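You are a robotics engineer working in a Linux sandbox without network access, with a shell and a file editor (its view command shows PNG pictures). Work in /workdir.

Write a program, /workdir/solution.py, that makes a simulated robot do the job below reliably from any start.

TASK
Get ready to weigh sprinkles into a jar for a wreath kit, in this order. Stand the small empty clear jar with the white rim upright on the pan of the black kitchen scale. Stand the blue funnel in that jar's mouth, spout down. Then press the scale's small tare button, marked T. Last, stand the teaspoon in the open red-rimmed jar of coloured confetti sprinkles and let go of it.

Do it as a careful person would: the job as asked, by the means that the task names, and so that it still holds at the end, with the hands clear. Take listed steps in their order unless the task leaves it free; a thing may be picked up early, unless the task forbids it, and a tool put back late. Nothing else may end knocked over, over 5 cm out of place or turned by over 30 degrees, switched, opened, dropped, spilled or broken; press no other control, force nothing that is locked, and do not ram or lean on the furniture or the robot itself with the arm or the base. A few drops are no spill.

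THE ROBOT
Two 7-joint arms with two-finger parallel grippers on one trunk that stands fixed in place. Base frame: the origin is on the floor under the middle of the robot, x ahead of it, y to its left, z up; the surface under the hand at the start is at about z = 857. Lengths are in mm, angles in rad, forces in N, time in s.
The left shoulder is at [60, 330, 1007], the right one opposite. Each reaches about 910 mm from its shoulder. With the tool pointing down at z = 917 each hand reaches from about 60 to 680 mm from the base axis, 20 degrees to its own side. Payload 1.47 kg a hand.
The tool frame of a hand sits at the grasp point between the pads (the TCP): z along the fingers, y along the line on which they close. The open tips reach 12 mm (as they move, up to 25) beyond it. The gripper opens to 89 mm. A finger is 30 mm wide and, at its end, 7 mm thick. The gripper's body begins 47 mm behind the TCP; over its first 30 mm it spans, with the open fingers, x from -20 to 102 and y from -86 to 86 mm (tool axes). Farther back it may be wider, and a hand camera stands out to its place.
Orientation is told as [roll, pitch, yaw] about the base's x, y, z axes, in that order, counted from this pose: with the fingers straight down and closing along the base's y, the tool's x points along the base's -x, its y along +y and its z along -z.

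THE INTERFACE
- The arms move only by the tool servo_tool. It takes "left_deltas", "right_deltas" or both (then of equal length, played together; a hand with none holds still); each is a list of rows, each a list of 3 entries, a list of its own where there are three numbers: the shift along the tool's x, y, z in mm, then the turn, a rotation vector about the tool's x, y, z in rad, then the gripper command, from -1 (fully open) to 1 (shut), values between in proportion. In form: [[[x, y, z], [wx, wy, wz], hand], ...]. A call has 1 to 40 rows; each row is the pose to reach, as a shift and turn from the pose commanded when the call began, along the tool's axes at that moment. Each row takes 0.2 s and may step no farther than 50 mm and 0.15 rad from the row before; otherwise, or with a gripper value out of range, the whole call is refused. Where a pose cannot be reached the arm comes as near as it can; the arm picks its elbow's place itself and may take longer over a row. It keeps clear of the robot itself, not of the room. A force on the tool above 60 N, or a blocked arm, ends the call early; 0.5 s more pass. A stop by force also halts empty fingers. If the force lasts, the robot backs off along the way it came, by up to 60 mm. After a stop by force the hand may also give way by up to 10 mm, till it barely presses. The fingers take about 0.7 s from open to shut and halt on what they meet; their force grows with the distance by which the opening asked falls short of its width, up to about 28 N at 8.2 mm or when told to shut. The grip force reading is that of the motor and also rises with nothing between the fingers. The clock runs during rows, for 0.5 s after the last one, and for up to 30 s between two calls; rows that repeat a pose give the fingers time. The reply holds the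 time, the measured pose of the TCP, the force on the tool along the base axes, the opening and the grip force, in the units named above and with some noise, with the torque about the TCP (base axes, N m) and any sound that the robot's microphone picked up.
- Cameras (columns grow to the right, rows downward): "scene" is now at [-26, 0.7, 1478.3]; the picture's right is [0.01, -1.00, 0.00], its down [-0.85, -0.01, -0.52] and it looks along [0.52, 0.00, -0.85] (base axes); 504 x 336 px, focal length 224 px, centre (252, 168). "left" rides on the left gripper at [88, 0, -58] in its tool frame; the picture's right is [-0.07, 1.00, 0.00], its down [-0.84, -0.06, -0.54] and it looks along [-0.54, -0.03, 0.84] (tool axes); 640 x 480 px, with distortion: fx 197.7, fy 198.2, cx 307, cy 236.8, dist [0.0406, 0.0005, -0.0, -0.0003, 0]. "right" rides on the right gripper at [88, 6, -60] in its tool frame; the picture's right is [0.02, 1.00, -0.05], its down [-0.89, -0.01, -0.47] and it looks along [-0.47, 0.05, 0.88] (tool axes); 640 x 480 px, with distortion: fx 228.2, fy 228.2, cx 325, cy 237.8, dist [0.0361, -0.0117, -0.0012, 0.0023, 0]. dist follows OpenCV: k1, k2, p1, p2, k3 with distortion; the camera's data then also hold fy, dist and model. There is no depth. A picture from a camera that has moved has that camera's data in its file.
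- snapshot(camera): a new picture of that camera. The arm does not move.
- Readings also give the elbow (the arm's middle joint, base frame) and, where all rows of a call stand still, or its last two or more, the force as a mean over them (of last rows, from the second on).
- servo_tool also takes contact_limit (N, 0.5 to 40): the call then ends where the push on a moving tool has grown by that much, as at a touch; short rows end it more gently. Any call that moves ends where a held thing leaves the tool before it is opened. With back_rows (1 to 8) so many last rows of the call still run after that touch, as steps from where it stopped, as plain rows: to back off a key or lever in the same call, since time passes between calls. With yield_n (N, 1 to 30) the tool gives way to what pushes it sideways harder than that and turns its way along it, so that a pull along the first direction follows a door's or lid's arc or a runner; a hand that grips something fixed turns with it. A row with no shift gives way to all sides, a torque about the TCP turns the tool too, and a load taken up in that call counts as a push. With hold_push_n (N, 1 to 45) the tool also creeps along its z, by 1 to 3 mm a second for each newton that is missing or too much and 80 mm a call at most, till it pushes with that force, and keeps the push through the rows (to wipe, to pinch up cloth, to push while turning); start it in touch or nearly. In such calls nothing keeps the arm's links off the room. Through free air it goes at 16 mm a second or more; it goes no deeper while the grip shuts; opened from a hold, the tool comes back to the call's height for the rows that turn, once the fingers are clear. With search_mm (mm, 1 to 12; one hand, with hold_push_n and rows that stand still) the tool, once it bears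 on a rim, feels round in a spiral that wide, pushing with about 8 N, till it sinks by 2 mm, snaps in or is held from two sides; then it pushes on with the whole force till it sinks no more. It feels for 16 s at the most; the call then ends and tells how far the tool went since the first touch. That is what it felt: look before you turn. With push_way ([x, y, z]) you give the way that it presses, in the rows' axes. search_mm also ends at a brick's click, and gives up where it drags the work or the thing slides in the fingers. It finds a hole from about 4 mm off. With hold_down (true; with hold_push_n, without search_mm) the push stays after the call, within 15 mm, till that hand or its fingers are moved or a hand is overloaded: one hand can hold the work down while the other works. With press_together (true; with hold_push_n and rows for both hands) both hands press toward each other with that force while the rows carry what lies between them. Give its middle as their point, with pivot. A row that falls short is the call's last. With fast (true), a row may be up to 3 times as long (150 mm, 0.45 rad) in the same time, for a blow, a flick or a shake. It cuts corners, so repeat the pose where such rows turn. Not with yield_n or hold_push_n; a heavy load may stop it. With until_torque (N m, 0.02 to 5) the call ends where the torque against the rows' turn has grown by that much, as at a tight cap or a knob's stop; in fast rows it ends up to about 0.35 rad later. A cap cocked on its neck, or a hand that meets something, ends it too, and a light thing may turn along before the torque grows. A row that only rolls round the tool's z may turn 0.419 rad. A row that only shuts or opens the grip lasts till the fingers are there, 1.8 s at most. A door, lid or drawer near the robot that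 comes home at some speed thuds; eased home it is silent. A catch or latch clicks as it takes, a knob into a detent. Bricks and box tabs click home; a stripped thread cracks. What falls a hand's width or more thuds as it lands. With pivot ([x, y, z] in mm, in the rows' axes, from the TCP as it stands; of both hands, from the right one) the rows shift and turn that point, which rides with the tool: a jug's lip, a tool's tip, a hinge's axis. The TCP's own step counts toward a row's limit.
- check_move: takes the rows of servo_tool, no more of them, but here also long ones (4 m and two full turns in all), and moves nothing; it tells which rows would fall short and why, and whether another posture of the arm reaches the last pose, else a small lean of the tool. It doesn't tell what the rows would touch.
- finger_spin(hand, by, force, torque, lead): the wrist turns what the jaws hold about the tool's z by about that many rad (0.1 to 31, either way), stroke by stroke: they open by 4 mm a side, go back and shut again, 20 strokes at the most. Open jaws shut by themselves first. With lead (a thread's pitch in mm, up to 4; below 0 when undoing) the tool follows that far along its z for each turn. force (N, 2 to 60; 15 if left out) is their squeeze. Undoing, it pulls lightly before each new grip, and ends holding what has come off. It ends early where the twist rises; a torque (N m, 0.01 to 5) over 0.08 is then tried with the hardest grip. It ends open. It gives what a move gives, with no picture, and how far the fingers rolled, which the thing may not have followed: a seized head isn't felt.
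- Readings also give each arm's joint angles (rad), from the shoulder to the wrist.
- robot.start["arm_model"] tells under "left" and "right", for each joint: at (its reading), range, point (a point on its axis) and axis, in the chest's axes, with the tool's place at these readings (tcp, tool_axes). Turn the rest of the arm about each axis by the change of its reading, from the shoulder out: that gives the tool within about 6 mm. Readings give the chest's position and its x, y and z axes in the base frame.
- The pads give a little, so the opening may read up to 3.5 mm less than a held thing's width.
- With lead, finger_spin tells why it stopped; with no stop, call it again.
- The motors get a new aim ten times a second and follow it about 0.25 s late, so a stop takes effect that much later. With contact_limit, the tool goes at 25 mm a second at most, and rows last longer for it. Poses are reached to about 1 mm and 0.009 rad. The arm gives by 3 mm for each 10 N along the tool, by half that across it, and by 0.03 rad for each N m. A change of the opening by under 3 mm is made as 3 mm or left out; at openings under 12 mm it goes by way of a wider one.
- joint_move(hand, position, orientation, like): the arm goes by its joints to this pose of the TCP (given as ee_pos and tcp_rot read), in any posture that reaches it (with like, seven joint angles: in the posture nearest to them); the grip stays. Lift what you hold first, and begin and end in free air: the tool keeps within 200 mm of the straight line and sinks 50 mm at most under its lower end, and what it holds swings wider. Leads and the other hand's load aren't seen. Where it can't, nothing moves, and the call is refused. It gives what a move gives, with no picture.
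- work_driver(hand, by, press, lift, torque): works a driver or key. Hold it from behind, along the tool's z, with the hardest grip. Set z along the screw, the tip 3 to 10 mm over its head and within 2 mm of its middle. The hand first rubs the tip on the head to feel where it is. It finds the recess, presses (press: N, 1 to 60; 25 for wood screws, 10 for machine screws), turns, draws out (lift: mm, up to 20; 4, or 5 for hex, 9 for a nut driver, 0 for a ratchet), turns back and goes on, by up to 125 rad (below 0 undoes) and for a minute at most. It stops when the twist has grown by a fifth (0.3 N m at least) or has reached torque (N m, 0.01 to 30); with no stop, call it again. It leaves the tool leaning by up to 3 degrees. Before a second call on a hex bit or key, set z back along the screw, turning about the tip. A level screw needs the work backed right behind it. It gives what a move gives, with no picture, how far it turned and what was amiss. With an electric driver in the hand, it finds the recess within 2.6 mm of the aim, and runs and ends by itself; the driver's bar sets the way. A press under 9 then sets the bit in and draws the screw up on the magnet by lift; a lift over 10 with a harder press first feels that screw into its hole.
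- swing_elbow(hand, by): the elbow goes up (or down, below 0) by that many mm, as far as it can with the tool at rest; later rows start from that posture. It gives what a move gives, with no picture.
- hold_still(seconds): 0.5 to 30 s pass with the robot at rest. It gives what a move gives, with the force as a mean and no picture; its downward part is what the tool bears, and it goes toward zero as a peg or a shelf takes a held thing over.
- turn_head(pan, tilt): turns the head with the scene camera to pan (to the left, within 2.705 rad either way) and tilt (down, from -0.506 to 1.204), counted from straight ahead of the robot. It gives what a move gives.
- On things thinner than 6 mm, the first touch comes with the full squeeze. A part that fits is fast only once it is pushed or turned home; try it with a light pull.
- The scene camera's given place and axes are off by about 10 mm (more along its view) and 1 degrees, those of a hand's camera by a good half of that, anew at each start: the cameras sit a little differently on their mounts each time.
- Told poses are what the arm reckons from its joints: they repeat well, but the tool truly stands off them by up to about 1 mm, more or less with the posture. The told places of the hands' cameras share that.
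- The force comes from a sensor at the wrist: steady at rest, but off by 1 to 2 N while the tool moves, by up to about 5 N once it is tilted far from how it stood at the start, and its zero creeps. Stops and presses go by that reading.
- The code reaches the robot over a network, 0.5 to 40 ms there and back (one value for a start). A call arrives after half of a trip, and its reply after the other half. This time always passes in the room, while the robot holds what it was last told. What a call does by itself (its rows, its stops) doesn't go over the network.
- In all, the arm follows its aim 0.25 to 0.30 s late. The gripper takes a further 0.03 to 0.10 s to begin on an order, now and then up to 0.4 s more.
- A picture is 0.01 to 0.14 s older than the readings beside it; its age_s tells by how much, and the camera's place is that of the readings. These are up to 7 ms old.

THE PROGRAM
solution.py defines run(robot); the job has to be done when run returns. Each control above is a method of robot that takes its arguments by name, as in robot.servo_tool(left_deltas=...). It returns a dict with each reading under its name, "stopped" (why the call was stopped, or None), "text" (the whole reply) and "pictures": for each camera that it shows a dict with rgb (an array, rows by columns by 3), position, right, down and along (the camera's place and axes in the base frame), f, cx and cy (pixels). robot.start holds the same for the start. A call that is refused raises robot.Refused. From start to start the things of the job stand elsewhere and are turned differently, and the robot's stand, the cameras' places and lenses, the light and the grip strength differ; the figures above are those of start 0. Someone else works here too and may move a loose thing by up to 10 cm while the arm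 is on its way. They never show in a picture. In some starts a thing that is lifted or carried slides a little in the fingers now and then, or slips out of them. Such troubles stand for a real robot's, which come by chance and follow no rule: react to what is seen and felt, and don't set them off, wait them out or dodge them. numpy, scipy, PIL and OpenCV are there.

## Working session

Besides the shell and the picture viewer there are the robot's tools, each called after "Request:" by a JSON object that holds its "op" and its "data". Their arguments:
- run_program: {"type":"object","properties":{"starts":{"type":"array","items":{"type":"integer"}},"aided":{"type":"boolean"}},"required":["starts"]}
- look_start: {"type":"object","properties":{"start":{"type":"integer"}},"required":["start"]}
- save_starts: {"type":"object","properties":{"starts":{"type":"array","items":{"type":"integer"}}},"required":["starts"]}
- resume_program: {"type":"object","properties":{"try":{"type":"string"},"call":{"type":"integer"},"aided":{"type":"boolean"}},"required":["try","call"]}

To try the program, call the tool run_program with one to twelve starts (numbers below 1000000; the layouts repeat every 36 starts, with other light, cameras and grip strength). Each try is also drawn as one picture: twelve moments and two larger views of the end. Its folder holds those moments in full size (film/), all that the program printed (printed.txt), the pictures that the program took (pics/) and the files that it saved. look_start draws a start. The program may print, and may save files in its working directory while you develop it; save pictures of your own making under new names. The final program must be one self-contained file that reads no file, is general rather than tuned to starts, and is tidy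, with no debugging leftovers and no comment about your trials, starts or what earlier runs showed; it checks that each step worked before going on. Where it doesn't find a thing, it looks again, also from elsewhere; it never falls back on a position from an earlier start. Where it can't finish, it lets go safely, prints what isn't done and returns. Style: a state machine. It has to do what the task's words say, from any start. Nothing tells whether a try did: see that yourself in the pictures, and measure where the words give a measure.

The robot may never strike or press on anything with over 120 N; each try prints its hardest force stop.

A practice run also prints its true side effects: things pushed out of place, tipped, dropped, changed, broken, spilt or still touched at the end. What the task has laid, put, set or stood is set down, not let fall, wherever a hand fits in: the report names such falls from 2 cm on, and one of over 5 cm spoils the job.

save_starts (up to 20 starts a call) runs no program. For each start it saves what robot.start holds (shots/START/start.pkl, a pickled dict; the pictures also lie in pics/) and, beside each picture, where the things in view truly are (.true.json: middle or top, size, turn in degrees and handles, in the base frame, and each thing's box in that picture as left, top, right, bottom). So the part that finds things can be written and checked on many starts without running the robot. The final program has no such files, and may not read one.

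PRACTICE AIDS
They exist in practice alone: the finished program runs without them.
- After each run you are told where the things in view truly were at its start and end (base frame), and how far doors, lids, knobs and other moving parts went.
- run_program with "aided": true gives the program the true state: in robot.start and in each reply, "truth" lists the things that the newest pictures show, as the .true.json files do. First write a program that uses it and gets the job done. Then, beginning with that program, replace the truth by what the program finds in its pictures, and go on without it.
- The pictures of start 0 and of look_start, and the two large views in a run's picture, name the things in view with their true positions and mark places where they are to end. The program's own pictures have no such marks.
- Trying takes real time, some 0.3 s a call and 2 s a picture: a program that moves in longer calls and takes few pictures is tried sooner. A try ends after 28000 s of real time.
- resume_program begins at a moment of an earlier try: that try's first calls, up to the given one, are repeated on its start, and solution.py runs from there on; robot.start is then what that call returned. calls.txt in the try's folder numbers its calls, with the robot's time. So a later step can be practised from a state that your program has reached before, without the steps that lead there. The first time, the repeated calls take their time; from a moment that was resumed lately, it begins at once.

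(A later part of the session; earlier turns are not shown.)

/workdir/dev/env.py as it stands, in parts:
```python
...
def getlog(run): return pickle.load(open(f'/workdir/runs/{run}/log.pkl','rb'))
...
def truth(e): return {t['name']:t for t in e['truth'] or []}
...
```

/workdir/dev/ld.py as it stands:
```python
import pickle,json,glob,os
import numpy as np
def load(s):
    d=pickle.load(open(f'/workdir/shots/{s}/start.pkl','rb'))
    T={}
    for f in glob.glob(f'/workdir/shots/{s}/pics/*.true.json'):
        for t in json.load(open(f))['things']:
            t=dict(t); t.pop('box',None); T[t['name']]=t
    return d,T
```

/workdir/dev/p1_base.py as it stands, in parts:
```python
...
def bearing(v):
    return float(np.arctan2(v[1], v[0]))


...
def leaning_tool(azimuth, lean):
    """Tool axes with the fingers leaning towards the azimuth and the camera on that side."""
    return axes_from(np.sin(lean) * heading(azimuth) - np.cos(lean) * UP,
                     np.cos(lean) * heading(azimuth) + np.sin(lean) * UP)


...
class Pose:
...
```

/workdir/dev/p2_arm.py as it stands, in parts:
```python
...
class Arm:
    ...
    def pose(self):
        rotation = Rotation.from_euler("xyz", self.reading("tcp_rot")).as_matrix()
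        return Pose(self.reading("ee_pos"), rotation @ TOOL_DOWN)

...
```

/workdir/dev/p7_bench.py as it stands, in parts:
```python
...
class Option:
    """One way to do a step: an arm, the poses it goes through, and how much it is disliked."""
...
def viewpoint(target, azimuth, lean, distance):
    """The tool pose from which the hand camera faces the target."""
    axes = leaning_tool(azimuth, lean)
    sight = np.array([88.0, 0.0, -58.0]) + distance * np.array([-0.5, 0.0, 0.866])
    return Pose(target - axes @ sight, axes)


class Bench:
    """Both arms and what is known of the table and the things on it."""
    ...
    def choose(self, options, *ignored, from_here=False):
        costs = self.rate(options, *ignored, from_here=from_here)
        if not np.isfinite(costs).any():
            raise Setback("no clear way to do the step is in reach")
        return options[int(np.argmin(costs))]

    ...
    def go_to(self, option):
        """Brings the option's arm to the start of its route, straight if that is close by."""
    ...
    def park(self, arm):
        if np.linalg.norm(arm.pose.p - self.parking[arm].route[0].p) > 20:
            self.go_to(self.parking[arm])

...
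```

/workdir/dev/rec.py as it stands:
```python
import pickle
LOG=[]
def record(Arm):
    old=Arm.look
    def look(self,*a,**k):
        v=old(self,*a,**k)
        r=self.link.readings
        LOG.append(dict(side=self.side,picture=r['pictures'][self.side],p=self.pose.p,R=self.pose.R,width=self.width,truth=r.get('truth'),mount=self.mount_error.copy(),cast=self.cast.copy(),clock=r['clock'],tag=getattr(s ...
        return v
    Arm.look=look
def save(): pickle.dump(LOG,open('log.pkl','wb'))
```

```bash
cd /workdir && cat dev/p3_view.py dev/p4_calib.py dev/p5_find.py dev/p6_funnel.py
```

```text
# ---------------------------------------------------------------- pictures

@dataclass
class Sheet:
    """A square level sheet in the room, sampled like a picture: columns along x, rows along y."""
    centre: np.ndarray
    reach: float
    pitch: float

    @property
    def size(self):
        return 2 * int(self.reach / self.pitch) + 1

    def to_room(self, pixels):
        offset = (np.asarray(pixels, float) - self.size // 2) * self.pitch
        return self.centre + np.concatenate([offset, np.zeros_like(offset[..., :1])], -1)

    def to_pixels(self, points):
        return (np.asarray(points) - self.centre)[..., :2] / self.pitch + self.size // 2

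    def points(self):
        return self.to_room(np.stack(np.meshgrid(*[np.arange(self.size)] * 2), -1))


class View:
    """A picture with its camera; for a hand camera also the tool's pose and opening."""

    def __init__(self, picture, mount_error=np.zeros(6), tool=None, opening=0.0, cast=1.0):
        self.rgb = np.clip(np.rint(picture["rgb"] / cast), 0, 255).astype(np.uint8)
        self.picture, self.tool, self.opening = picture, tool, opening
        self.matrix = np.array([[picture["f"], 0, picture["cx"] - 0.5],
                                [0, picture.get("fy", picture["f"]), picture["cy"] - 0.5],
                                [0, 0, 1]], float)
        self.distortion = np.array(picture.get("dist", np.zeros(5)), float)
        self.told = Pose(np.array(picture["position"], float),
                         axes_from(np.array(picture["along"]), np.array(picture["right"])))
        self.camera = self.told @ Pose(mount_error[:3], turn(mount_error[3:]))

    def corrected(self, mount_error, cast):
        return View(self.picture, mount_error, self.tool, self.opening, cast)

    def project(self, points):
        """Pixels of points in the room; far outside the picture for what the lens can't see."""
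        local = (np.asarray(points, float) - self.camera.p) @ self.camera.R
        depth = np.maximum(local[..., 2], 1e-3)
        x, y = local[..., 0] / depth, local[..., 1] / depth
        limit = np.maximum(1, np.hypot(x, y) / 2.2)
        x, y = x / limit, y / limit
        k1, k2, p1, p2, k3 = self.distortion
        r2 = x * x + y * y
        gain = 1 + r2 * (k1 + r2 * (k2 + r2 * k3))
        bent = np.stack([x * gain + 2 * p1 * x * y + p2 * (r2 + 2 * x * x),
                         y * gain + 2 * p2 * x * y + p1 * (r2 + 2 * y * y)], -1)
        bent *= np.minimum(limit, 20)[..., None]
        return bent * self.matrix.diagonal()[:2] + self.matrix[:2, 2]

    def local_rays(self, pixels):
        flat = cv2.undistortPointsIter(np.asarray(pixels, float).reshape(-1, 1, 2), self.matrix,
                                       self.distortion, None, None,
                                       (cv2.TERM_CRITERIA_COUNT, 20, 0))[:, 0]
        return unit(np.column_stack([flat, np.ones(len(flat))]))

    def on_level(self, pixels, z):
        """Where the rays through the pixels meet the level z."""
        rays = self.local_rays(pixels) @ self.camera.R.T
        return self.camera.p + rays * ((z - self.camera.p[2]) / np.minimum(rays[:, 2:], -1e-6))

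    def sample(self, image, points, border=0):
        """Values of an image of this view at points in the room (an array n by m by 3)."""
        pixels = self.project(points).astype(np.float32)
        return cv2.remap(image, pixels[..., 0], pixels[..., 1], cv2.INTER_LINEAR,
                         borderValue=border)

    def unhidden(self):
        """Mask of the pixels that the hand's own fingers and body don't cover."""
        mask = np.full(self.rgb.shape[:2], 255, np.uint8)
        if self.tool is None:
            return mask
        half, tip = self.opening / 2, 27 - 12 * (self.opening / FULL_OPENING) ** 2
        boxes = [((-22, 22), (-95, 95), (-75, -45))]
        for side in (-1, 1):
            boxes += [((-18, 18), (side * (half - 2), side * (half + 13)), (-50, tip)),
                      ((-20, 20), (side * (half - 2), side * (half + 27)), (-60, tip - 40)),
                      ((-20, 20), (side * (half - 2), side * (half + 50)), (-65, tip - 54))]
        for box in boxes:
            corners = self.project(self.tool.apply(list(itertools.product(*box))))
            cv2.fillConvexPoly(mask, cv2.convexHull(corners.astype(np.int32)), 0)
        return mask

    def from_above(self, sheet):
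        """The picture laid onto a sheet, and the mask of what of the sheet it shows."""
        layers = self.sample(np.dstack([self.rgb, self.unhidden()]), sheet.points())
        return np.ascontiguousarray(layers[..., :3]), layers[..., 3] == 255


def grey(rgb):
    return rgb.astype(np.float32).mean(-1)


def blur(image, sigma):
    return cv2.GaussianBlur(image, (0, 0), sigma)


def disc(radius):
    return cv2.getStructuringElement(cv2.MORPH_ELLIPSE, (2 * int(round(radius)) + 1,) * 2)


def mat_from_above(view, level):
    """A sheet under the camera, the picture on it, and the mask of the pale cutting mat."""
    sheet = Sheet(at_height(view.camera.p, level), 380, 1.0)
    rgb, seen = view.from_above(sheet)
    pale = seen & (grey(rgb) > 0.6 * np.percentile(grey(rgb)[seen], 88))
    return sheet, rgb, pale, seen


def colour_cast(views, level):
    """The camera's tint, taken from the grey of the mat."""
    colours = [rgb[pale] for _, rgb, pale, _ in (mat_from_above(view, level) for view in views)]
    tint = np.median(np.concatenate(colours), axis=0)
    return tint / tint.mean()


def mat_features(view, level):
    """SIFT features of the mat seen from above: their places, camera rays and descriptors."""
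    sheet, rgb, pale, seen = mat_from_above(view, level)
    mat = cv2.morphologyEx(pale.astype(np.uint8), cv2.MORPH_CLOSE, disc(16))
    mask = mat & cv2.erode(seen.astype(np.uint8), disc(6))
    sift = cv2.SIFT_create(nfeatures=2500, contrastThreshold=0.015)
    keys, descriptors = sift.detectAndCompute(grey(rgb).astype(np.uint8), mask)
    if len(keys) < 20:
        raise Setback("a picture shows too little of the mat")
    places = sheet.to_room([key.pt for key in keys])
    return places, view.local_rays(view.project(places)), descriptors


def matched_rays(views, level):
    """For features that two views share: the views' numbers and the rays in each camera."""
    features = [mat_features(view, level) for view in views]
    pairs, rays = [], []
    for i, j in itertools.combinations(range(len(views)), 2):
        (places_i, rays_i, marks_i), (places_j, rays_j, marks_j) = features[i], features[j]
        near = spatial.distance.cdist(places_i, places_j) < 45
        for found in cv2.BFMatcher().knnMatch(marks_i, marks_j, 2, near.astype(np.uint8)):
            if len(found) == 2 and found[0].distance < min(0.65 * found[1].distance, 220):
                pairs.append((i, j))
                rays.append((rays_i[found[0].queryIdx], rays_j[found[0].trainIdx]))
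    return np.array(pairs), np.array(rays)


def calibrate(views, level):
    """The error of a hand camera's mount and the mat's height, from views of the mat."""
    pairs, rays = matched_rays(views, level)
    if len(pairs) < 60:
        raise Setback("the pictures of the mat share too few features")
    places = np.array([view.told.p for view in views])[pairs]
    axes = np.array([view.told.R for view in views])[pairs]

    def gaps(guess):
        origins = places + axes @ guess[:3]
        ways = np.einsum("nkij,nkj->nki", axes, rays @ turn(guess[3:6]).T)
        hits = origins + ways * (guess[6] - origins[..., 2:]) / ways[..., 2:]
        return (hits[:, 0] - hits[:, 1])[:, :2]

    expected = np.array([0, 0, 0, 0, 0, 0, level])
    spread = np.array([5, 5, 5, 0.01, 0.01, 0.01, 20])
    guess = expected
    for tolerance in (6.0, 2.0, 0.8):
        guess = optimize.least_squares(
            lambda g: np.concatenate([gaps(g).ravel(), (g - expected) / spread]),
            guess, x_scale=spread, loss="cauchy", f_scale=tolerance).x
    if (np.linalg.norm(gaps(guess), axis=1) < 1.5).sum() < 40:
        raise Setback("the pictures of the mat do not agree")
    return guess[:6], float(guess[6])


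# ---------------------------------------------------------------- finding flat patterns

@dataclass
class Pattern:
    """Probes in a thing's own axes: at each, a feature is stronger than at two points beside it."""
    probes: np.ndarray
    feature: object
    contrast: float
    pitch: float
    turns: int = 1

    def image(self, view, distance, sharpness):
        """The feature, smoothed to suit the distance, and NaN where the hand is in the way."""
        per_mm = view.matrix[0, 0] / distance
        image = blur(self.feature(view.rgb), max(0.4, sharpness * per_mm))
        return np.where(view.unhidden() > 0, image, np.nan).astype(np.float32)

    def search(self, view, centre, reach):
        """Score (up to 1) and pose of the best match lying level within reach of the centre."""
        height = float(np.median(self.probes[..., 2]))
        margin = int(np.abs(self.probes[..., :2]).max() * 1.42 / self.pitch) + 2
        inner = Sheet(centre, reach, self.pitch)
        outer = Sheet(centre + height * UP, (inner.size // 2 + margin + 0.5) * self.pitch,
                      self.pitch)
        image = self.image(view, view.camera.p[2] - outer.centre[2], 0.45 * self.pitch)
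        flat = view.sample(image, outer.points(), np.nan) / self.contrast
        best = (-np.inf, None)
        for yaw in np.linspace(0, 2 * np.pi, self.turns, endpoint=False):
            rotation = turn(yaw * UP)
            corners = np.rint((self.probes @ rotation.T)[..., :2] / self.pitch).astype(int)
            total = np.zeros((inner.size, inner.size), np.float32)
            for probe in corners + margin:
                on, one, other = (flat[y:y + inner.size, x:x + inner.size] for x, y in probe)
                total += cv2.patchNaNs(np.clip(on - np.maximum(one, other), -0.5, 1), 0)
            _, top, _, pixel = cv2.minMaxLoc(total)
            if top > best[0]:
                best = (top, Pose(inner.to_room(pixel), rotation))
        return best[0] / len(self.probes), best[1]

    def values(self, view, image, pose):
        return view.sample(image, pose.apply(self.probes), np.nan).T / self.contrast

    def score(self, view, image, pose):
        on, one, other = self.values(view, image, pose)
        return float(np.nansum(np.clip(on - np.maximum(one, other), -0.5, 1))) / len(on)

    def refine(self, view, pose):
        """Score and pose of the best match close to a pose, on the same level."""
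        image = self.image(view, np.linalg.norm(view.camera.p - pose.p), 0.5)

        def moved(change):
            return Pose(pose.p + [change[0], change[1], 0], turn(change[2] / 60 * UP) @ pose.R)

        def misfit(change):
            on, one, other = self.values(view, image, moved(change))
            return -np.nansum(np.arcsinh(on - one) + np.arcsinh(on - other))

        simplex = np.vstack([np.zeros(3), 1.5 * np.eye(3)])
        change = optimize.minimize(misfit, np.zeros(3), method="Nelder-Mead",
                                   options={"initial_simplex": simplex, "xatol": 0.05}).x
        return self.score(view, image, moved(change)), moved(change)


def brightness(rgb):
    return np.log(grey(rgb) + 8)


def whiteness(rgb):
    return np.log(rgb[..., 1:].astype(np.float32).mean(-1) + 8) - 2 * np.maximum(redness(rgb), 0.2)


def redness(rgb):
    colour = rgb.astype(np.float32) + 8
    return np.log(colour[..., 0] / np.maximum(colour[..., 1], colour[..., 2]))


def sheen(rgb):
    """Steel mirrors the room, so it is lighter or warmer than the green table."""
    colour = rgb.astype(np.float32) + 8
    return 0.6 * brightness(rgb) + 2.5 * np.log(colour[..., 0] / colour[..., 1])


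def circle(radius, z, count=32):
    angles = np.linspace(0, 2 * np.pi, count, endpoint=False)
    return np.column_stack([radius * np.cos(angles), radius * np.sin(angles), np.full(count, z)])


def rim_probes():
    return np.stack([circle(radius, RIM_HEIGHT) for radius in (22.5, 18.0, 27.0)], 1)


def edge_probes(centre, half_size, step, counts):
    """Probes along a rectangle that is brighter inside, or outside where step is below 0."""
    probes = []
    for axis, side in itertools.product((0, 1), (-1, 1)):
        normal, along = side * np.eye(3)[axis], np.eye(3)[1 - axis]
        for share in np.linspace(-0.75, 0.75, counts[axis]):
            edge = centre + half_size[axis] * normal + share * half_size[1 - axis] * along
            probes.append([edge - step * normal, edge + step * normal, edge + step * normal])
    return np.array(probes)


def line_probes(points, offsets):
    points, offsets = np.array(points, float), np.array(offsets, float)
    return np.stack([points, points + offsets, points - offsets], 1)


def scale_probes():
    logo = [[x, 90, 0] for x in np.linspace(-18, 18, 6)]
    return np.concatenate([edge_probes(DISPLAY, DISPLAY_HALF, 4.5, (4, 8)),
                           edge_probes(np.zeros(3), SCALE_HALF + 4, -11, (5, 4)),
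                           line_probes(logo, [0, 10, 0]),
                           line_probes([BUTTON] * 2, [[9, 0, 0], [0, 9, 0]])])


def spoon_probes():
    """Along the spoon's handle, round its bowl and at both of its ends."""
    def point(x, y):
        return [x, y, np.interp(x, *SPOON_PROFILE)]

    probes = []
    for x in np.linspace(-65, 17, 18):
        aside = np.interp(x, (-70, 20), (8.5, 6.5))
        probes.append([point(x, 0), point(x, aside), point(x, -aside)])
    for angle in np.linspace(-2.3, 2.3, 13):
        inside = point(47 + 19 * np.cos(angle), 10.5 * np.sin(angle))
        outside = point(47 + 28 * np.cos(angle), 19.5 * np.sin(angle))
        probes.append([inside, outside, outside])
    probes += [[point(-66, 0), point(-75, 0), point(-75, 0)]] * 3
    return np.array(probes)


WHITE_RIM = Pattern(rim_probes(), whiteness, 0.08, 1.0)
RED_RIM = Pattern(rim_probes(), redness, 0.25, 1.5)
SCALE_TOP = Pattern(scale_probes(), brightness, 0.5, 3.0, 90)
SCALE_DISPLAY = Pattern(edge_probes(DISPLAY, DISPLAY_HALF, 1.4, (6, 12)), brightness, 0.5, 1.0)
SPOON = Pattern(spoon_probes(), sheen, 0.25, 2.0, 90)


def display_reads_zero(view, scale):
    """Whether the display holds a single hollow digit before its unit; None if it is hidden."""
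    x, y = np.meshgrid(np.arange(-27, 27.1, 0.5), np.arange(-9, 9.1, 0.5))
    points = scale.apply(DISPLAY + np.dstack([x, y, 0 * x]))
    shade = view.sample(grey(view.rgb), points)
    ink = 1 - shade / np.percentile(shade, 80)
    if view.sample(view.unhidden(), points).min() < 255 or (ink > 0.3).mean() > 0.45:
        return None
    columns = np.sort(ink, axis=0)[-6:].mean(0)
    written = x[0][columns > 0.55 * columns.max()]
    return bool(written.max() - written.min() < 34)


# ---------------------------------------------------------------- finding the funnel

FUNNEL_PARTS = [np.vstack([circle(FUNNEL_RADIUS, 0, 48), circle(FUNNEL_RADIUS, 4.5, 48),
                           circle(8.3, FUNNEL_NECK, 12)]),
                np.vstack([circle(8, FUNNEL_NECK, 12), circle(6, FUNNEL_LENGTH, 12)])]
FUNNEL_MIDDLE = np.array([0.0, 0.0, 45.0])
FUNNEL_TIP = np.array([0.0, 0.0, FUNNEL_LENGTH])


def blue_mask(view):
    colour = blur(view.rgb.astype(np.float32), 0.7) + 4
    blue = (colour[..., 2] > 1.5 * colour[..., 0]) & (colour[..., 2] > 1.3 * colour[..., 1])
    return cv2.morphologyEx(blue.astype(np.uint8), cv2.MORPH_CLOSE, disc(1))


def funnel_silhouette(view, pose):
    mask = np.zeros(view.rgb.shape[:2], np.uint8)
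    for part in FUNNEL_PARTS:
        pixels = np.rint(view.project(pose.apply(part))).astype(np.int32)
        cv2.fillConvexPoly(mask, cv2.convexHull(pixels), 1)
    return mask


class Outline:
    """A blue patch of a view, with the rays along its free edge."""

    def __init__(self, view, patch):
        self.view = view
        self.free = view.unhidden() > 0
        contours, _ = cv2.findContours(patch.astype(np.uint8), cv2.RETR_EXTERNAL,
                                       cv2.CHAIN_APPROX_NONE)
        self.patch = cv2.drawContours(np.zeros(patch.shape, np.uint8), contours, -1, 1, -1) > 0
        edge = np.concatenate([np.zeros((0, 1, 2), int), *contours])[:, 0]
        edge = edge[ndimage.binary_erosion(self.free)[edge[:, 1], edge[:, 0]]]
        self.rays = view.local_rays(edge[::len(edge) // 200 + 1]) if len(edge) > 40 else None

    @classmethod
    def around(cls, view, pose):
        """The blue that overlaps a funnel at that pose."""
        labels, _ = ndimage.label(blue_mask(view))
        overlaps = np.bincount(labels[funnel_silhouette(view, pose) > 0], minlength=1)
        return cls(view, np.isin(labels, np.flatnonzero(overlaps[1:] > 25) + 1))

    def gaps(self, pose):
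        """How far, in mm, each ray passes outside a funnel at that pose."""
        gaps = []
        for part in FUNNEL_PARTS:
            local = (self.view.camera.inverse() @ pose).apply(part)
            flat = local[:, :2] / np.maximum(local[:, 2:], 1)
            hull = local[cv2.convexHull(flat.astype(np.float32), returnPoints=False)[:, 0]]
            normals = unit(np.cross(np.roll(hull, -1, 0), hull))
            gaps.append((self.rays @ normals.T).max(1) * np.linalg.norm(local.mean(0)))
        return np.min(gaps, 0) + 0.3

    def overlap(self, pose):
        model = (funnel_silhouette(self.view, pose) > 0) & self.free
        patch = self.patch & self.free
        return (model & patch).sum() / max(1, (model | patch).sum())


def fit_funnel(outlines, guess, play=(8.0, 0.15)):
    """Agreement (up to 1) and pose of the funnel that fits the outlines best near a guess."""
    outlines = [outline for outline in outlines if outline.rays is not None]
    if not outlines:
        return 0.0, guess
    middle = guess.apply(FUNNEL_MIDDLE)
    spread = np.concatenate([np.broadcast_to(play[0], 3), [play[1]] * 2])

    def moved(change):
        change = change * spread
        return guess.turned(turn(guess.R[:, :2] @ change[3:]), middle).shifted(change[:3])

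    def gaps(change):
        return np.concatenate([outline.gaps(moved(change)) for outline in outlines])

    def misfit(change, tolerance):
        gap = gaps(change) / tolerance
        return np.concatenate([tolerance * np.sign(gap) * np.sqrt(np.log1p(gap ** 2)), 2 * change])

    change = np.zeros(5)
    for tolerance in (8.0, 2.5, 1.0):
        change = optimize.least_squares(misfit, change, args=(tolerance,), max_nfev=25,
                                        ftol=1e-4).x
    overlap = np.mean([outline.overlap(moved(change)) for outline in outlines])
    return float(overlap + np.mean(np.abs(gaps(change)) < 2.5)) / 2, moved(change)


def with_tab(outline, pose):
    """The pose turned about the funnel's axis so that its x points to the tab."""
    view = outline.view
    track = pose.apply(circle(FUNNEL_RADIUS + 12, 1, 72))[None]
    body = cv2.dilate(funnel_silhouette(view, pose), disc(2))
    shown = view.sample((outline.free & (body == 0)).astype(np.uint8), track)[0]
    blue = view.sample(blue_mask(view), track)[0]
    evidence = np.where(shown, 2.0 * blue - 1, 0) + 0.05 * circle(1, 0, 72)[:, 0]
    best = np.argmax(ndimage.gaussian_filter1d(evidence, 1.0, mode="wrap"))
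    return Pose(pose.p, pose.R @ turn(best * 5 * DEG * UP))


def find_funnel(view, table, allowed):
    """Pose of a funnel that stands or lies on the table at an allowed place, or None."""
    labels, count = ndimage.label(blue_mask(view))
    areas = np.bincount(labels.ravel())
    for label in sorted(range(1, count + 1), key=lambda k: -areas[k])[:4]:
        outline = Outline(view, labels == label)
        pixel = np.argwhere(outline.patch).mean(0)[::-1]
        spot = at_height(view.on_level(pixel, table + 25)[0], table)
        if areas[label] < 400 or outline.rays is None or not allowed(spot):
            continue
        agreement, pose = fit_funnel([outline], Pose(spot, np.eye(3)), ((30, 30, 0.5), 0.002))
        if agreement < 0.85:
            spot = view.on_level(pixel, table + 45)[0]
            for azimuth in np.arange(0, 360, 45) * DEG:
                axis = np.cos(22 * DEG) * heading(azimuth) - np.sin(22 * DEG) * UP
                lying = Pose(at_height(spot - 28 * axis, table + 55), axes_from(axis, -UP))
                other = fit_funnel([outline], lying, ((30, 30, 5), 0.4))
                if other[0] > agreement + 0.02:
                    agreement, pose = other
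        if agreement > 0.7:
            return with_tab(outline, pose)
    return None
```

```bash
cd /workdir && cat dev/wrap.py dev/devsol.py dev/env.py dev/tags.py; cat runs/005_start0/log.txt; ls runs/005_start0
```

```text
# development only: logs states, stops, looks and (if aided) the truth beside the beliefs
import rec, inspect, traceback
np.set_printoptions(precision=1,suppress=True,linewidth=250)
LOGF=open('log.txt','w')
def log(*a): print(*a,file=LOGF,flush=True)
NAMES={'jar':'empty kit jar','funnel':'funnel','spoon':'teaspoon','sprinkles':'confetti sprinkles jar','scale':'kitchen scale'}
CTR={'jar':[0,0,30],'sprinkles':[0,0,30],'funnel':[10,0,62.5],'spoon':[0,0,7.2],'scale':[0,0,-9]}
G={}
def now_truth(): return {t['name']:t for t in G['link'].readings.get('truth') or []}
def cmp(name,pose):
    t=now_truth().get(NAMES[name])
    return f"{name}@{pose.apply(CTR[name])}"+('' if not t else f" err{pose.apply(CTR[name])-t['centre']} tilt{t['tilt']}")
rec.record(Arm); _look=Arm.look
def look(self):
    self.link.tag=G['state']; v=_look(self); s=''
    rec.LOG[-1].update(things={k:(p.p,p.R) for k,p in G['job'].bench.things.items()},table=G['job'].bench.table,load=self.load and (self.load.name,self.load.grasp.p,self.load.grasp.R))
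    if self.load:
        t=now_truth().get(NAMES[self.load.name]); s=cmp(self.load.name,self.pose@self.load.grasp)+(f" inhand{self.pose.inverse().apply(t['centre'])}" if t else '')
    if G['state']!='survey': log(f"   look#{len(rec.LOG)-1} {self.side[0]} {self.pose.p} w{self.width} Fz{self.reading('force')[2]}",s)
    return v
Arm.look=look
_call=Link.call
def call(self,control,**a):
    G['link']=self; r=_call(self,control,**a); G['n']=G.get('n',0)+1
    extra=[l for l in r['text'].split('\n') if 'sound' in l or 'heard' in l or 'microph' in l]
    if r['stopped'] or extra:
        side='left' if 'left_deltas' in a or a.get('hand')=='left' else 'right'
        log(f"   stop call{G['n']} t{r['clock']} {r[side+'_ee_pos']}",(r['stopped'] or '')[:75],*extra)
    return r
Link.call=call
_upd=Bench.update
def upd(self,name,*a,**k):
    m=_upd(self,name,*a,**k); log(f"     update moved {m:.1f} score {G.get('score',0):.2f}",cmp(name,self.things[name])); return m
Bench.update=upd
_sight=Bench.sight
def sight(self,*a,**k):
    r=_sight(self,*a,**k); G['score']=r[0]; return r
Bench.sight=sight
_ff=fit_funnel
def fit_funnel(*a,**k):
    r=_ff(*a,**k)
    if inspect.stack()[1].function!='find_funnel': log(f"     fit {r[0]:.2f} tilt{angle_between(r[1].R[:,2],UP)/DEG:.1f} tip{r[1].apply(FUNNEL_TIP)}",cmp('funnel',r[1]))
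    return r
_ch=Bench.choose
def choose(self,options,*a,**k):
    o=_ch(self,options,*a,**k)
    if len(options)>1: log(f"   plan {o.arm.side[0]} az{bearing(o.route[-1].R[:,2])/DEG:.0f} lean{angle_between(o.route[-1].R[:,2],-UP)/DEG:.0f} cam{bearing(o.route[-1].R[:,0])/DEG:.0f} pen{o.penalty:.1f} q{o.posture}")
    return o
Bench.choose=choose
def _state(name):
    old=getattr(Job,name)
    def f(self):
        G['state']=name; G['job']=self; G['link']=self.bench.link; log(f"{name.upper()} t{self.bench.link.readings['clock']} call{G.get('n',0)}")
        try: r=old(self)
        except Setback as e: log('  SETBACK',e); raise
        if name=='survey': log('   table',round(self.bench.table,1),*[f"{k}{p.apply(CTR[k])}" for k,p in self.bench.things.items()])
        return r
    setattr(Job,name,f)
for _s in State:
    if hasattr(Job,_s.name.lower()): _state(_s.name.lower())
_run=run
def run(robot):
    try: _run(robot)
    finally:
        rec.save(); T={}
        for e in rec.LOG: T.update({t['name']:t for t in e['truth'] or []})
        log('END',*[f"{k}{T[n]['centre']} tilt{T[n]['tilt']}" for k,n in NAMES.items() if n in T])
import sys,glob; sys.path.insert(0,'/workdir/dev')
for f in sorted(glob.glob('/workdir/dev/p[0-9]*.py'))+['/workdir/dev/wrap.py']: exec(compile(open(f).read(),f,'exec'))
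import sys,time,pickle,glob,json; sys.path.insert(0,'/workdir/dev')
for _f in sorted(glob.glob('/workdir/dev/p[0-9]*.py')): exec(compile(open(_f).read(),_f,'exec'))
np.set_printoptions(precision=1,suppress=True,linewidth=170)
from ld import load
def getlog(run): return pickle.load(open(f'/workdir/runs/{run}/log.pkl','rb'))
def mkview(e,m=None,cast=None): return View(e['picture'],e['mount'] if m is None else m,Pose(e['p'],e['R']),e['width'],e.get('cast',1.0) if cast is None else cast)
def truth(e): return {t['name']:t for t in e['truth'] or []}
def show(ims,out='/workdir/pics/a.png',cols=3,w=None):
    ims=[np.dstack([i]*3) if i.ndim==2 else i for i in ims]
    ims=[np.clip(i,0,255).astype(np.uint8) for i in ims]
    if w: ims=[cv2.resize(i,(w,int(i.shape[0]*w/i.shape[1])),interpolation=cv2.INTER_AREA if w<i.shape[1] else cv2.INTER_CUBIC) for i in ims]
    h=max(i.shape[0] for i in ims); w=max(i.shape[1] for i in ims)
    o=np.zeros((h*((len(ims)+cols-1)//cols),w*cols,3),np.uint8)
    for k,i in enumerate(ims): o[k//cols*h:k//cols*h+i.shape[0],k%cols*w:k%cols*w+i.shape[1]]=i
    cv2.imwrite(out,o[...,::-1])
exec(open('/workdir/dev/env.py').read())
log=getlog(sys.argv[1]); w=int(sys.argv[2]); ims=[]
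for i,e in enumerate(log):
    if e['tag'] in sys.argv[3:] or str(i) in sys.argv[3:]:
        im=e['picture']['rgb'].copy(); cv2.putText(im,f"{i} {e['tag']}",(5,22),0,0.8,(255,255,0),2); ims.append(im)
show(ims,cols=1500//w,w=w)
SURVEY t0.0 call0
   table 856.8 scale[586.3 -93.9 867.8] jar[644.  110.8 888.8] funnel[ 312.6 -340.3  919.2] sprinkles[252.5 432.8 886.8] spoon[390.6  25.5 864. ]
TAKE_JAR t61.5 call50
   plan l az-41 lean32 cam-41 pen0.3 q[ 0.4  0.   0.   2.2 -0.   0.3  0. ]
   look#12 l [597.  128.7 973.8] w88.9 Fz0.5 
     update moved 92.1 score 0.81 jar@[591.6  35.1 888.8] err[-3.4 -1.9  0.8] tilt0
   plan l az-41 lean32 cam-41 pen0.1 q[ 0.5 -0.   0.   2.3 -0.   0.3  0. ]
   look#13 l [547.3  59.9 972.9] w88.9 Fz0.6 
     update moved 0.9 score 1.00 jar@[591.9  36.  888.8] err[-3.1 -1.   0.8] tilt0
PLACE_JAR t85.9 call59
   plan l az-41 lean32 cam-41 pen0.0 q[ 0.4  0.3  0.1  2.2 -0.1  0.1  0.1]
   look#14 l [ 562.9 -106.2  935.6] w51.5 Fz0.2 jar@[ 563.  -105.9  931.6] err[-3.   0.1  0.6] tilt0 inhand[-0.6 -2.2  5.1]
     update moved 2.5 score 0.87 scale@[584.5 -93.1 867.8] err[-1.5 -0.1  0.8] tilt0
   stop call64 t94.7 [563.6, -106.5, 911.2] stopped in row 16 (left hand): the force on the tool changed by as much as 
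   look#15 l [522.5 -71.8 995.8] w81.9 Fz0.4 
     update moved 5.8 score 0.81 scale@[582.6 -87.7 867.8] err[-3.4  5.3  0.8] tilt0
     update moved 1.4 score 1.00 jar@[ 563.7 -107.6  906.8] err[-2.3 -0.6  0.8] tilt0
TAKE_FUNNEL t101.4 call68
   plan r az-80 lean42 cam-80 pen0.0 q[ 0.4 -0.6  0.2  2.5 -0.5  1.6  2.1]
   look#16 r [ 312.8 -288.7 1021.7] w88.9 Fz-0.6 
     update moved 1.3 score 1.00 funnel@[ 313.9 -339.5  919.7] err[-0.1 -0.5  0.7] tilt0
HAND_OVER t118.0 call76
   look#17 r [ 309.  -386.9  957.2] w17.6 Fz0.1 funnel@[ 315.3 -343.8  967.1] err[ 0.3 -0.8  1.1] tilt98 inhand[-31.4   9.6  31. ]
   look#18 l [ 358.2 -250.4 1070.9] w44.9 Fz1.1 
     fit 0.75 tilt96.8 tip[ 298.2 -400.8  959. ] funnel@[ 313.1 -340.3  969.9] err[-1.9  2.7  3.9] tilt98
PLACE_FUNNEL t148.5 call92
   look#19 l [ 341.1 -298.1 1026.8] w7.4 Fz0.9 funnel@[ 313.4 -340.5  970.1] err[-2.6  2.5  3.1] tilt98 inhand[ -5.9 -16.1  77. ]
     fit 0.82 tilt98.1 tip[ 296.1 -403.   953.1] funnel@[ 310.8 -342.6  965.4] err[-5.2  0.4 -1.6] tilt98
   plan l az-41 lean30 cam-131 pen0.0 q[ 0.8  0.4  0.2  1.6  1.   0.8 -0. ]
   look#20 l [ 520.8  -71.9 1082.8] w7.4 Fz-0.2 funnel@[ 568.5  -98.8 1022.2] err[ 1.5  0.2 -0.8] tilt179 inhand[ -9.7 -15.9  78.1]
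     fit 0.93 tilt179.4 tip[ 560.7 -109.7  961.7] funnel@[ 564.7  -99.9 1024.1] err[-2.3 -0.9  1.1] tilt179
     update moved 0.6 score 0.93 jar@[ 564.3 -107.3  906.8] err[-1.7 -0.3  0.8] tilt0
   look#21 l [ 524.  -70. 1081.] w7.4 Fz-0.3 funnel@[ 567.9  -97.5 1022.1] err[-2.1 -1.5  2.1] tilt180 inhand[-10.  -14.9  78.7]
     fit 0.93 tilt179.5 tip[ 563.2 -106.4  959.5] funnel@[ 567.4  -97.1 1022. ] err[-2.6 -1.1  2. ] tilt180
     update moved 0.2 score 0.95 jar@[ 564.5 -107.3  906.8] err[-1.5 -0.3  0.8] tilt0
   look#22 l [ 524.5  -71.3 1039.5] w7.4 Fz0.1 funnel@[568.3 -98.4 980.8] err[-2.7 -1.4  1.8] tilt180 inhand[-10.2 -14.9  78.5]
     fit 0.90 tilt179.9 tip[ 565.  -107.3  918. ] funnel@[568.7 -98.  980.6] err[-2.3 -1.   1.6] tilt180
   stop call107 t173.9 [523.9, -71.2, 1002.7] stopped in row 20 (left hand): the force on the tool changed by as much as 
   look#23 l [ 523.9  -71.3 1002.7] w7.4 Fz1.1 funnel@[568.6 -98.5 944.4] err[-2.4 -0.5  1.4] tilt179 inhand[ -9.9 -15.2  78.5]
     fit 0.84 tilt179.0 tip[ 570.4 -107.8  880.3] funnel@[573.  -98.9 942.9] err[ 2.  -0.9 -0.1] tilt179
   look#24 l [ 496.6  -48.  1062.6] w29.6 Fz0.3 
     fit 0.97 tilt179.2 tip[ 567.4 -110.   879.9] funnel@[ 570.4 -100.   942.3] err[-1.6 -1.  -0.7] tilt180
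TARE t180.9 call113
   plan r az0 lean0 cam40 pen0.0 q[ 0.5  0.8  0.   0.8 -0.   1.6 -0.2]
   look#25 r [647.7 -10.1 994.6] w49.5 Fz0.1 
     update moved inf score 0.00 scale@[582.6 -87.7 867.8] err[-3.4  5.3  0.8] tilt0
   stop call122 t197.3 [647.5, -8.9, 902.7] stopped in row 21 (right hand): the force on the tool changed by as much as heard: click
   look#26 r [647.5  -8.9 902.7] w0.0 Fz2.6 
   look#27 r [647.2  -9.1 992.5] w88.9 Fz0.1 
TAKE_SPOON t203.0 call128
   plan l az-4 lean38 cam-4 pen0.0 q[ 0.9 -0.4  0.1  2.6 -0.8  0.7  1.5]
   look#28 l [354.1  28.3 964.4] w29.6 Fz0.2 
     update moved 1.4 score 1.00 spoon@[389.3  25.3 864. ] err[-4.7 -0.7 -0. ] tilt0
   stop call136 t219.2 [353.1, 27.7, 885.7] stopped in row 16 (left hand): the force on the tool changed by as much as 
   look#29 l [353.2  27.7 885.7] w25.7 Fz0.3 
PLACE_SPOON t224.1 call140
   look#30 l [352.2  28.  946.9] w8.6 Fz0.0 spoon@[388.4  25.9 924.2] err[-4.6 -0.1  0.2] tilt0 inhand[18.1 -0.7 43.2]
   plan l az-160 lean36 cam20 pen0.0 q[-0.3 -0.2 -0.1  2.1 -0.1  2.  -0.1]
   look#31 l [ 261.5  436.  1045.6] w8.6 Fz0.4 spoon@[ 244.9  430.4 1006.6] err[-1.1 -0.6  4.6] tilt82 inhand[18.6 -0.5 42.6]
     update moved 0.8 score 1.00 sprinkles@[252.3 432.  886.8] err[-0.7 -0.   0.8] tilt0
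   stop call151 t243.4 [254.2, 432.2, 972.5] stopped in row 15 (left hand): the force on the tool changed by as much as 
   look#32 l [254.3 432.3 972. ] w8.6 Fz2.9 spoon@[241.1 427.9 931.6] err[-1.9 -0.1  3.6] tilt75 inhand[18.2  0.2 41.8]
   look#33 l [ 289.7  444.9 1018.4] w34.7 Fz0.6 
REVIEW t250.1 call157
   look#34 r [ 351.5 -509.3 1157. ] w88.9 Fz0.1 
END jar[563.0, -116.0, 906.0] tilt0 funnel[568.0, -105.0, 940.0] tilt163 spoon[229.0, 424.0, 923.0] tilt58 sprinkles[253.0, 432.0, 886.0] tilt0 scale[586.0, -93.0, 867.0] tilt0
calls.txt
film
film.png
log.pkl
log.txt
pics
printed.txt
solution.py
```

View /workdir/runs/005_start0/film.png

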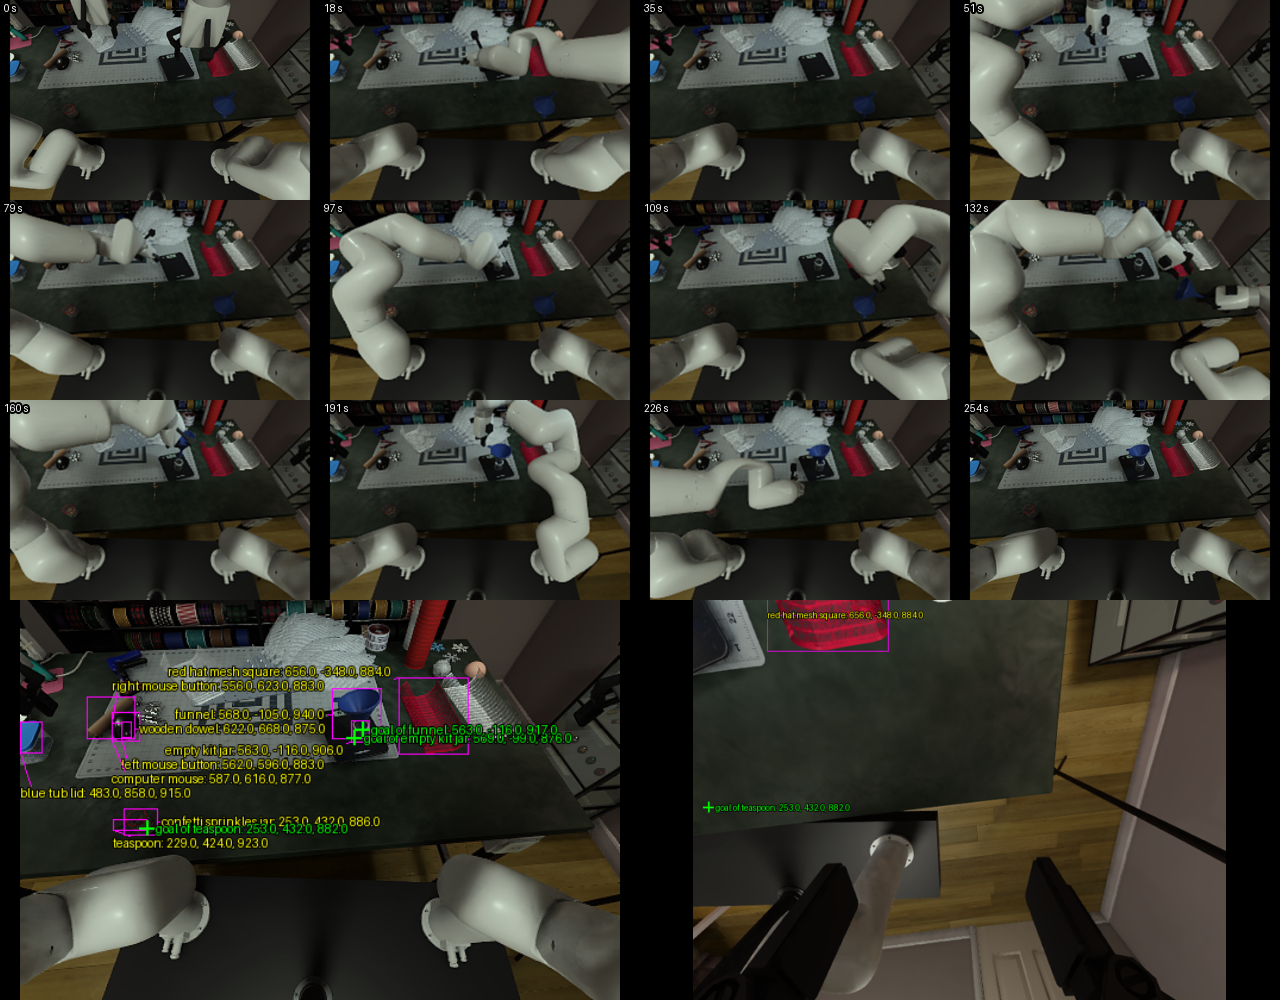

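```bash
cd /workdir && cat > /tmp/a.py <<'E'
exec(open('/workdir/dev/env.py').read())
log=getlog('005_start0')
for i,e in enumerate(log):
    if i<22: continue
    t=truth(e)
    print(i,e['tag'],[ (n,t[n]['centre'],t[n]['tilt']) for n in ('empty kit jar','funnel') if n in t])
print(truth(log[26]).keys())
for n,t in truth(log[26]).items():
    if 'scale' in n or 'button' in n: print(t)
E
python3 /tmp/a.py; python3 dev/tags.py 005_start0 500 24 25 26 27 28 29 31 32 33; sed -n 110,130p runs/005_start0/calls.txt | cut -c1-200
```

```text
22 place_funnel [('empty kit jar', [566.0, -107.0, 906.0], 0), ('funnel', [571.0, -97.0, 979.0], 180)]
23 place_funnel [('empty kit jar', [568.0, -108.0, 906.0], 0), ('funnel', [571.0, -98.0, 943.0], 179)]
24 place_funnel [('empty kit jar', [568.0, -108.0, 906.0], 0), ('funnel', [572.0, -99.0, 943.0], 180)]
25 tare [('empty kit jar', [568.0, -108.0, 906.0], 0), ('funnel', [572.0, -99.0, 943.0], 180)]
26 tare [('empty kit jar', [563.0, -116.0, 906.0], 0), ('funnel', [568.0, -105.0, 940.0], 163)]
27 tare [('empty kit jar', [563.0, -116.0, 906.0], 0), ('funnel', [568.0, -105.0, 940.0], 163)]
28 take_spoon [('empty kit jar', [563.0, -116.0, 906.0], 0), ('funnel', [568.0, -105.0, 940.0], 163)]
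29 take_spoon [('empty kit jar', [563.0, -116.0, 906.0], 0), ('funnel', [568.0, -105.0, 940.0], 163)]
30 place_spoon [('empty kit jar', [563.0, -116.0, 906.0], 0), ('funnel', [568.0, -105.0, 940.0], 163)]
31 place_spoon [('empty kit jar', [563.0, -116.0, 906.0], 0), ('funnel', [568.0, -105.0, 940.0], 163)]
32 place_spoon [('empty kit jar', [563.0, -116.0, 906.0], 0), ('funnel', [568.0, -105.0, 940.0], 163)]
33 place_spoon [('empty kit jar', [563.0, -116.0, 906.0], 0), ('funnel', [568.0, -105.0, 940.0], 163)]
34 review [('empty kit jar', [563.0, -116.0, 906.0], 0), ('funnel', [568.0, -105.0, 940.0], 163)]
dict_keys(['empty kit jar', 'kitchen scale pan', 'funnel', 'kitchen scale tare button', 'teaspoon', 'confetti sprinkles jar', 'kitchen scale', 'mesh petal', 'zip tie', 'cutting mat'])
{'name': 'kitchen scale pan', 'top': [569.0, -99.0, 876.0], 'size': [146.0, 140.0], 'yaw': 109.0}
{'name': 'kitchen scale tare button', 'centre': [650.0, -14.0, 877.0], 'handles': [[650.0, -14.0, 878.0]], 'moves': 'slides', 'axis': [0.0, 0.0, -1.0], 'now': 0.9, 'shut_open': [0.0, 2.0]}
{'name': 'kitchen scale', 'centre': [586.0, -93.0, 867.0], 'size': [170.0, 220.0, 18.0], 'yaw': 109.0, 'tilt': 0, 'foot_top_z': [858.0, 876.0]}
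110 177.3 s servo_tool
111 179.9 s servo_tool
112 180.9 s hold_still
113 180.9 s snapshot
114 182.4 s servo_tool
115 184.5 s joint_move
116 186.5 s joint_move
117 188.2 s servo_tool
118 189.2 s hold_still
119 189.2 s snapshot
120 190.7 s servo_tool
121 192.6 s servo_tool
122 197.3 s servo_tool
123 198.3 s hold_still
124 198.3 s snapshot
125 200.4 s servo_tool
126 202.0 s servo_tool
127 203.0 s hold_still
128 203.0 s snapshot
129 205.5 s servo_tool
130 208.1 s joint_move
```

View /workdir/pics/a.png

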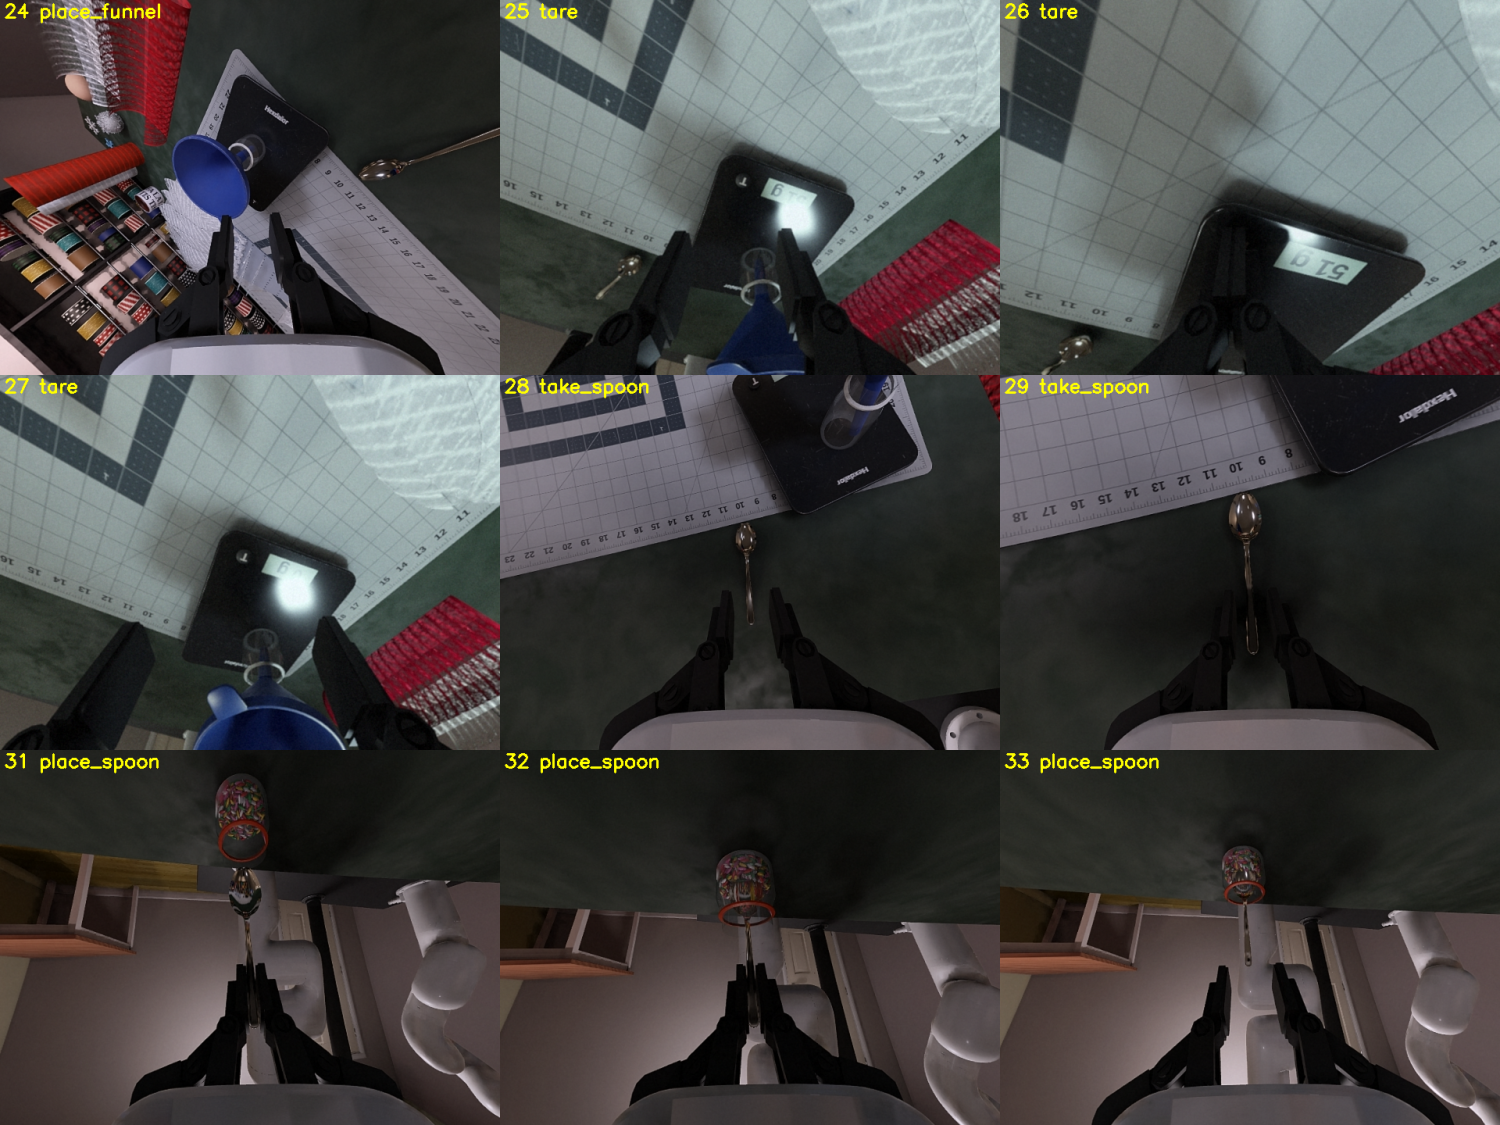

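```bash
cd /workdir && cat dev/rec.py && cat > dev/x2.py <<'E'
def run(robot):
    import pickle
    b=Bench(robot); out=[]
    L,R=b.left,b.right
    b.park(L)
    tgt=np.array([380,120,1130.])
    o=b.choose([Option(R,[viewpoint(tgt,90*DEG,115*DEG,300)]),Option(R,[viewpoint(tgt,70*DEG,115*DEG,300)]),Option(R,[viewpoint(tgt,60*DEG,115*DEG,300)])]); b.go_to(o)
    az=bearing(o.route[0].R[:,2])
    for a in (az-90*DEG,az):
        p=Pose(np.array([380,120,1020.]),leaning_tool(a,0))
        oo=b.choose([Option(L,[p])]); b.go_to(oo)
        v=R.look(); out.append((v.picture,L.pose.p,L.pose.R,L.posture))
    pickle.dump(out,open('x2.pkl','wb'))
E
cat > solution.py <<'E'
import sys,glob; sys.path.insert(0,'/workdir/dev')
for f in sorted(glob.glob('/workdir/dev/p[0-9]*.py'))+['/workdir/dev/x2.py']: exec(compile(open(f).read(),f,'exec'))
E
```

```text
import pickle
LOG=[]
def record(Arm):
    old=Arm.look
    def look(self,*a,**k):
        v=old(self,*a,**k)
        r=self.link.readings
        LOG.append(dict(side=self.side,picture=r['pictures'][self.side],p=self.pose.p,R=self.pose.R,width=self.width,truth=r.get('truth'),mount=self.mount_error.copy(),cast=self.cast.copy(),clock=r['clock'],tag=getattr(self.link,'tag',None)))
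        return v
    Arm.look=look
def save(): pickle.dump(LOG,open('log.pkl','wb'))
```

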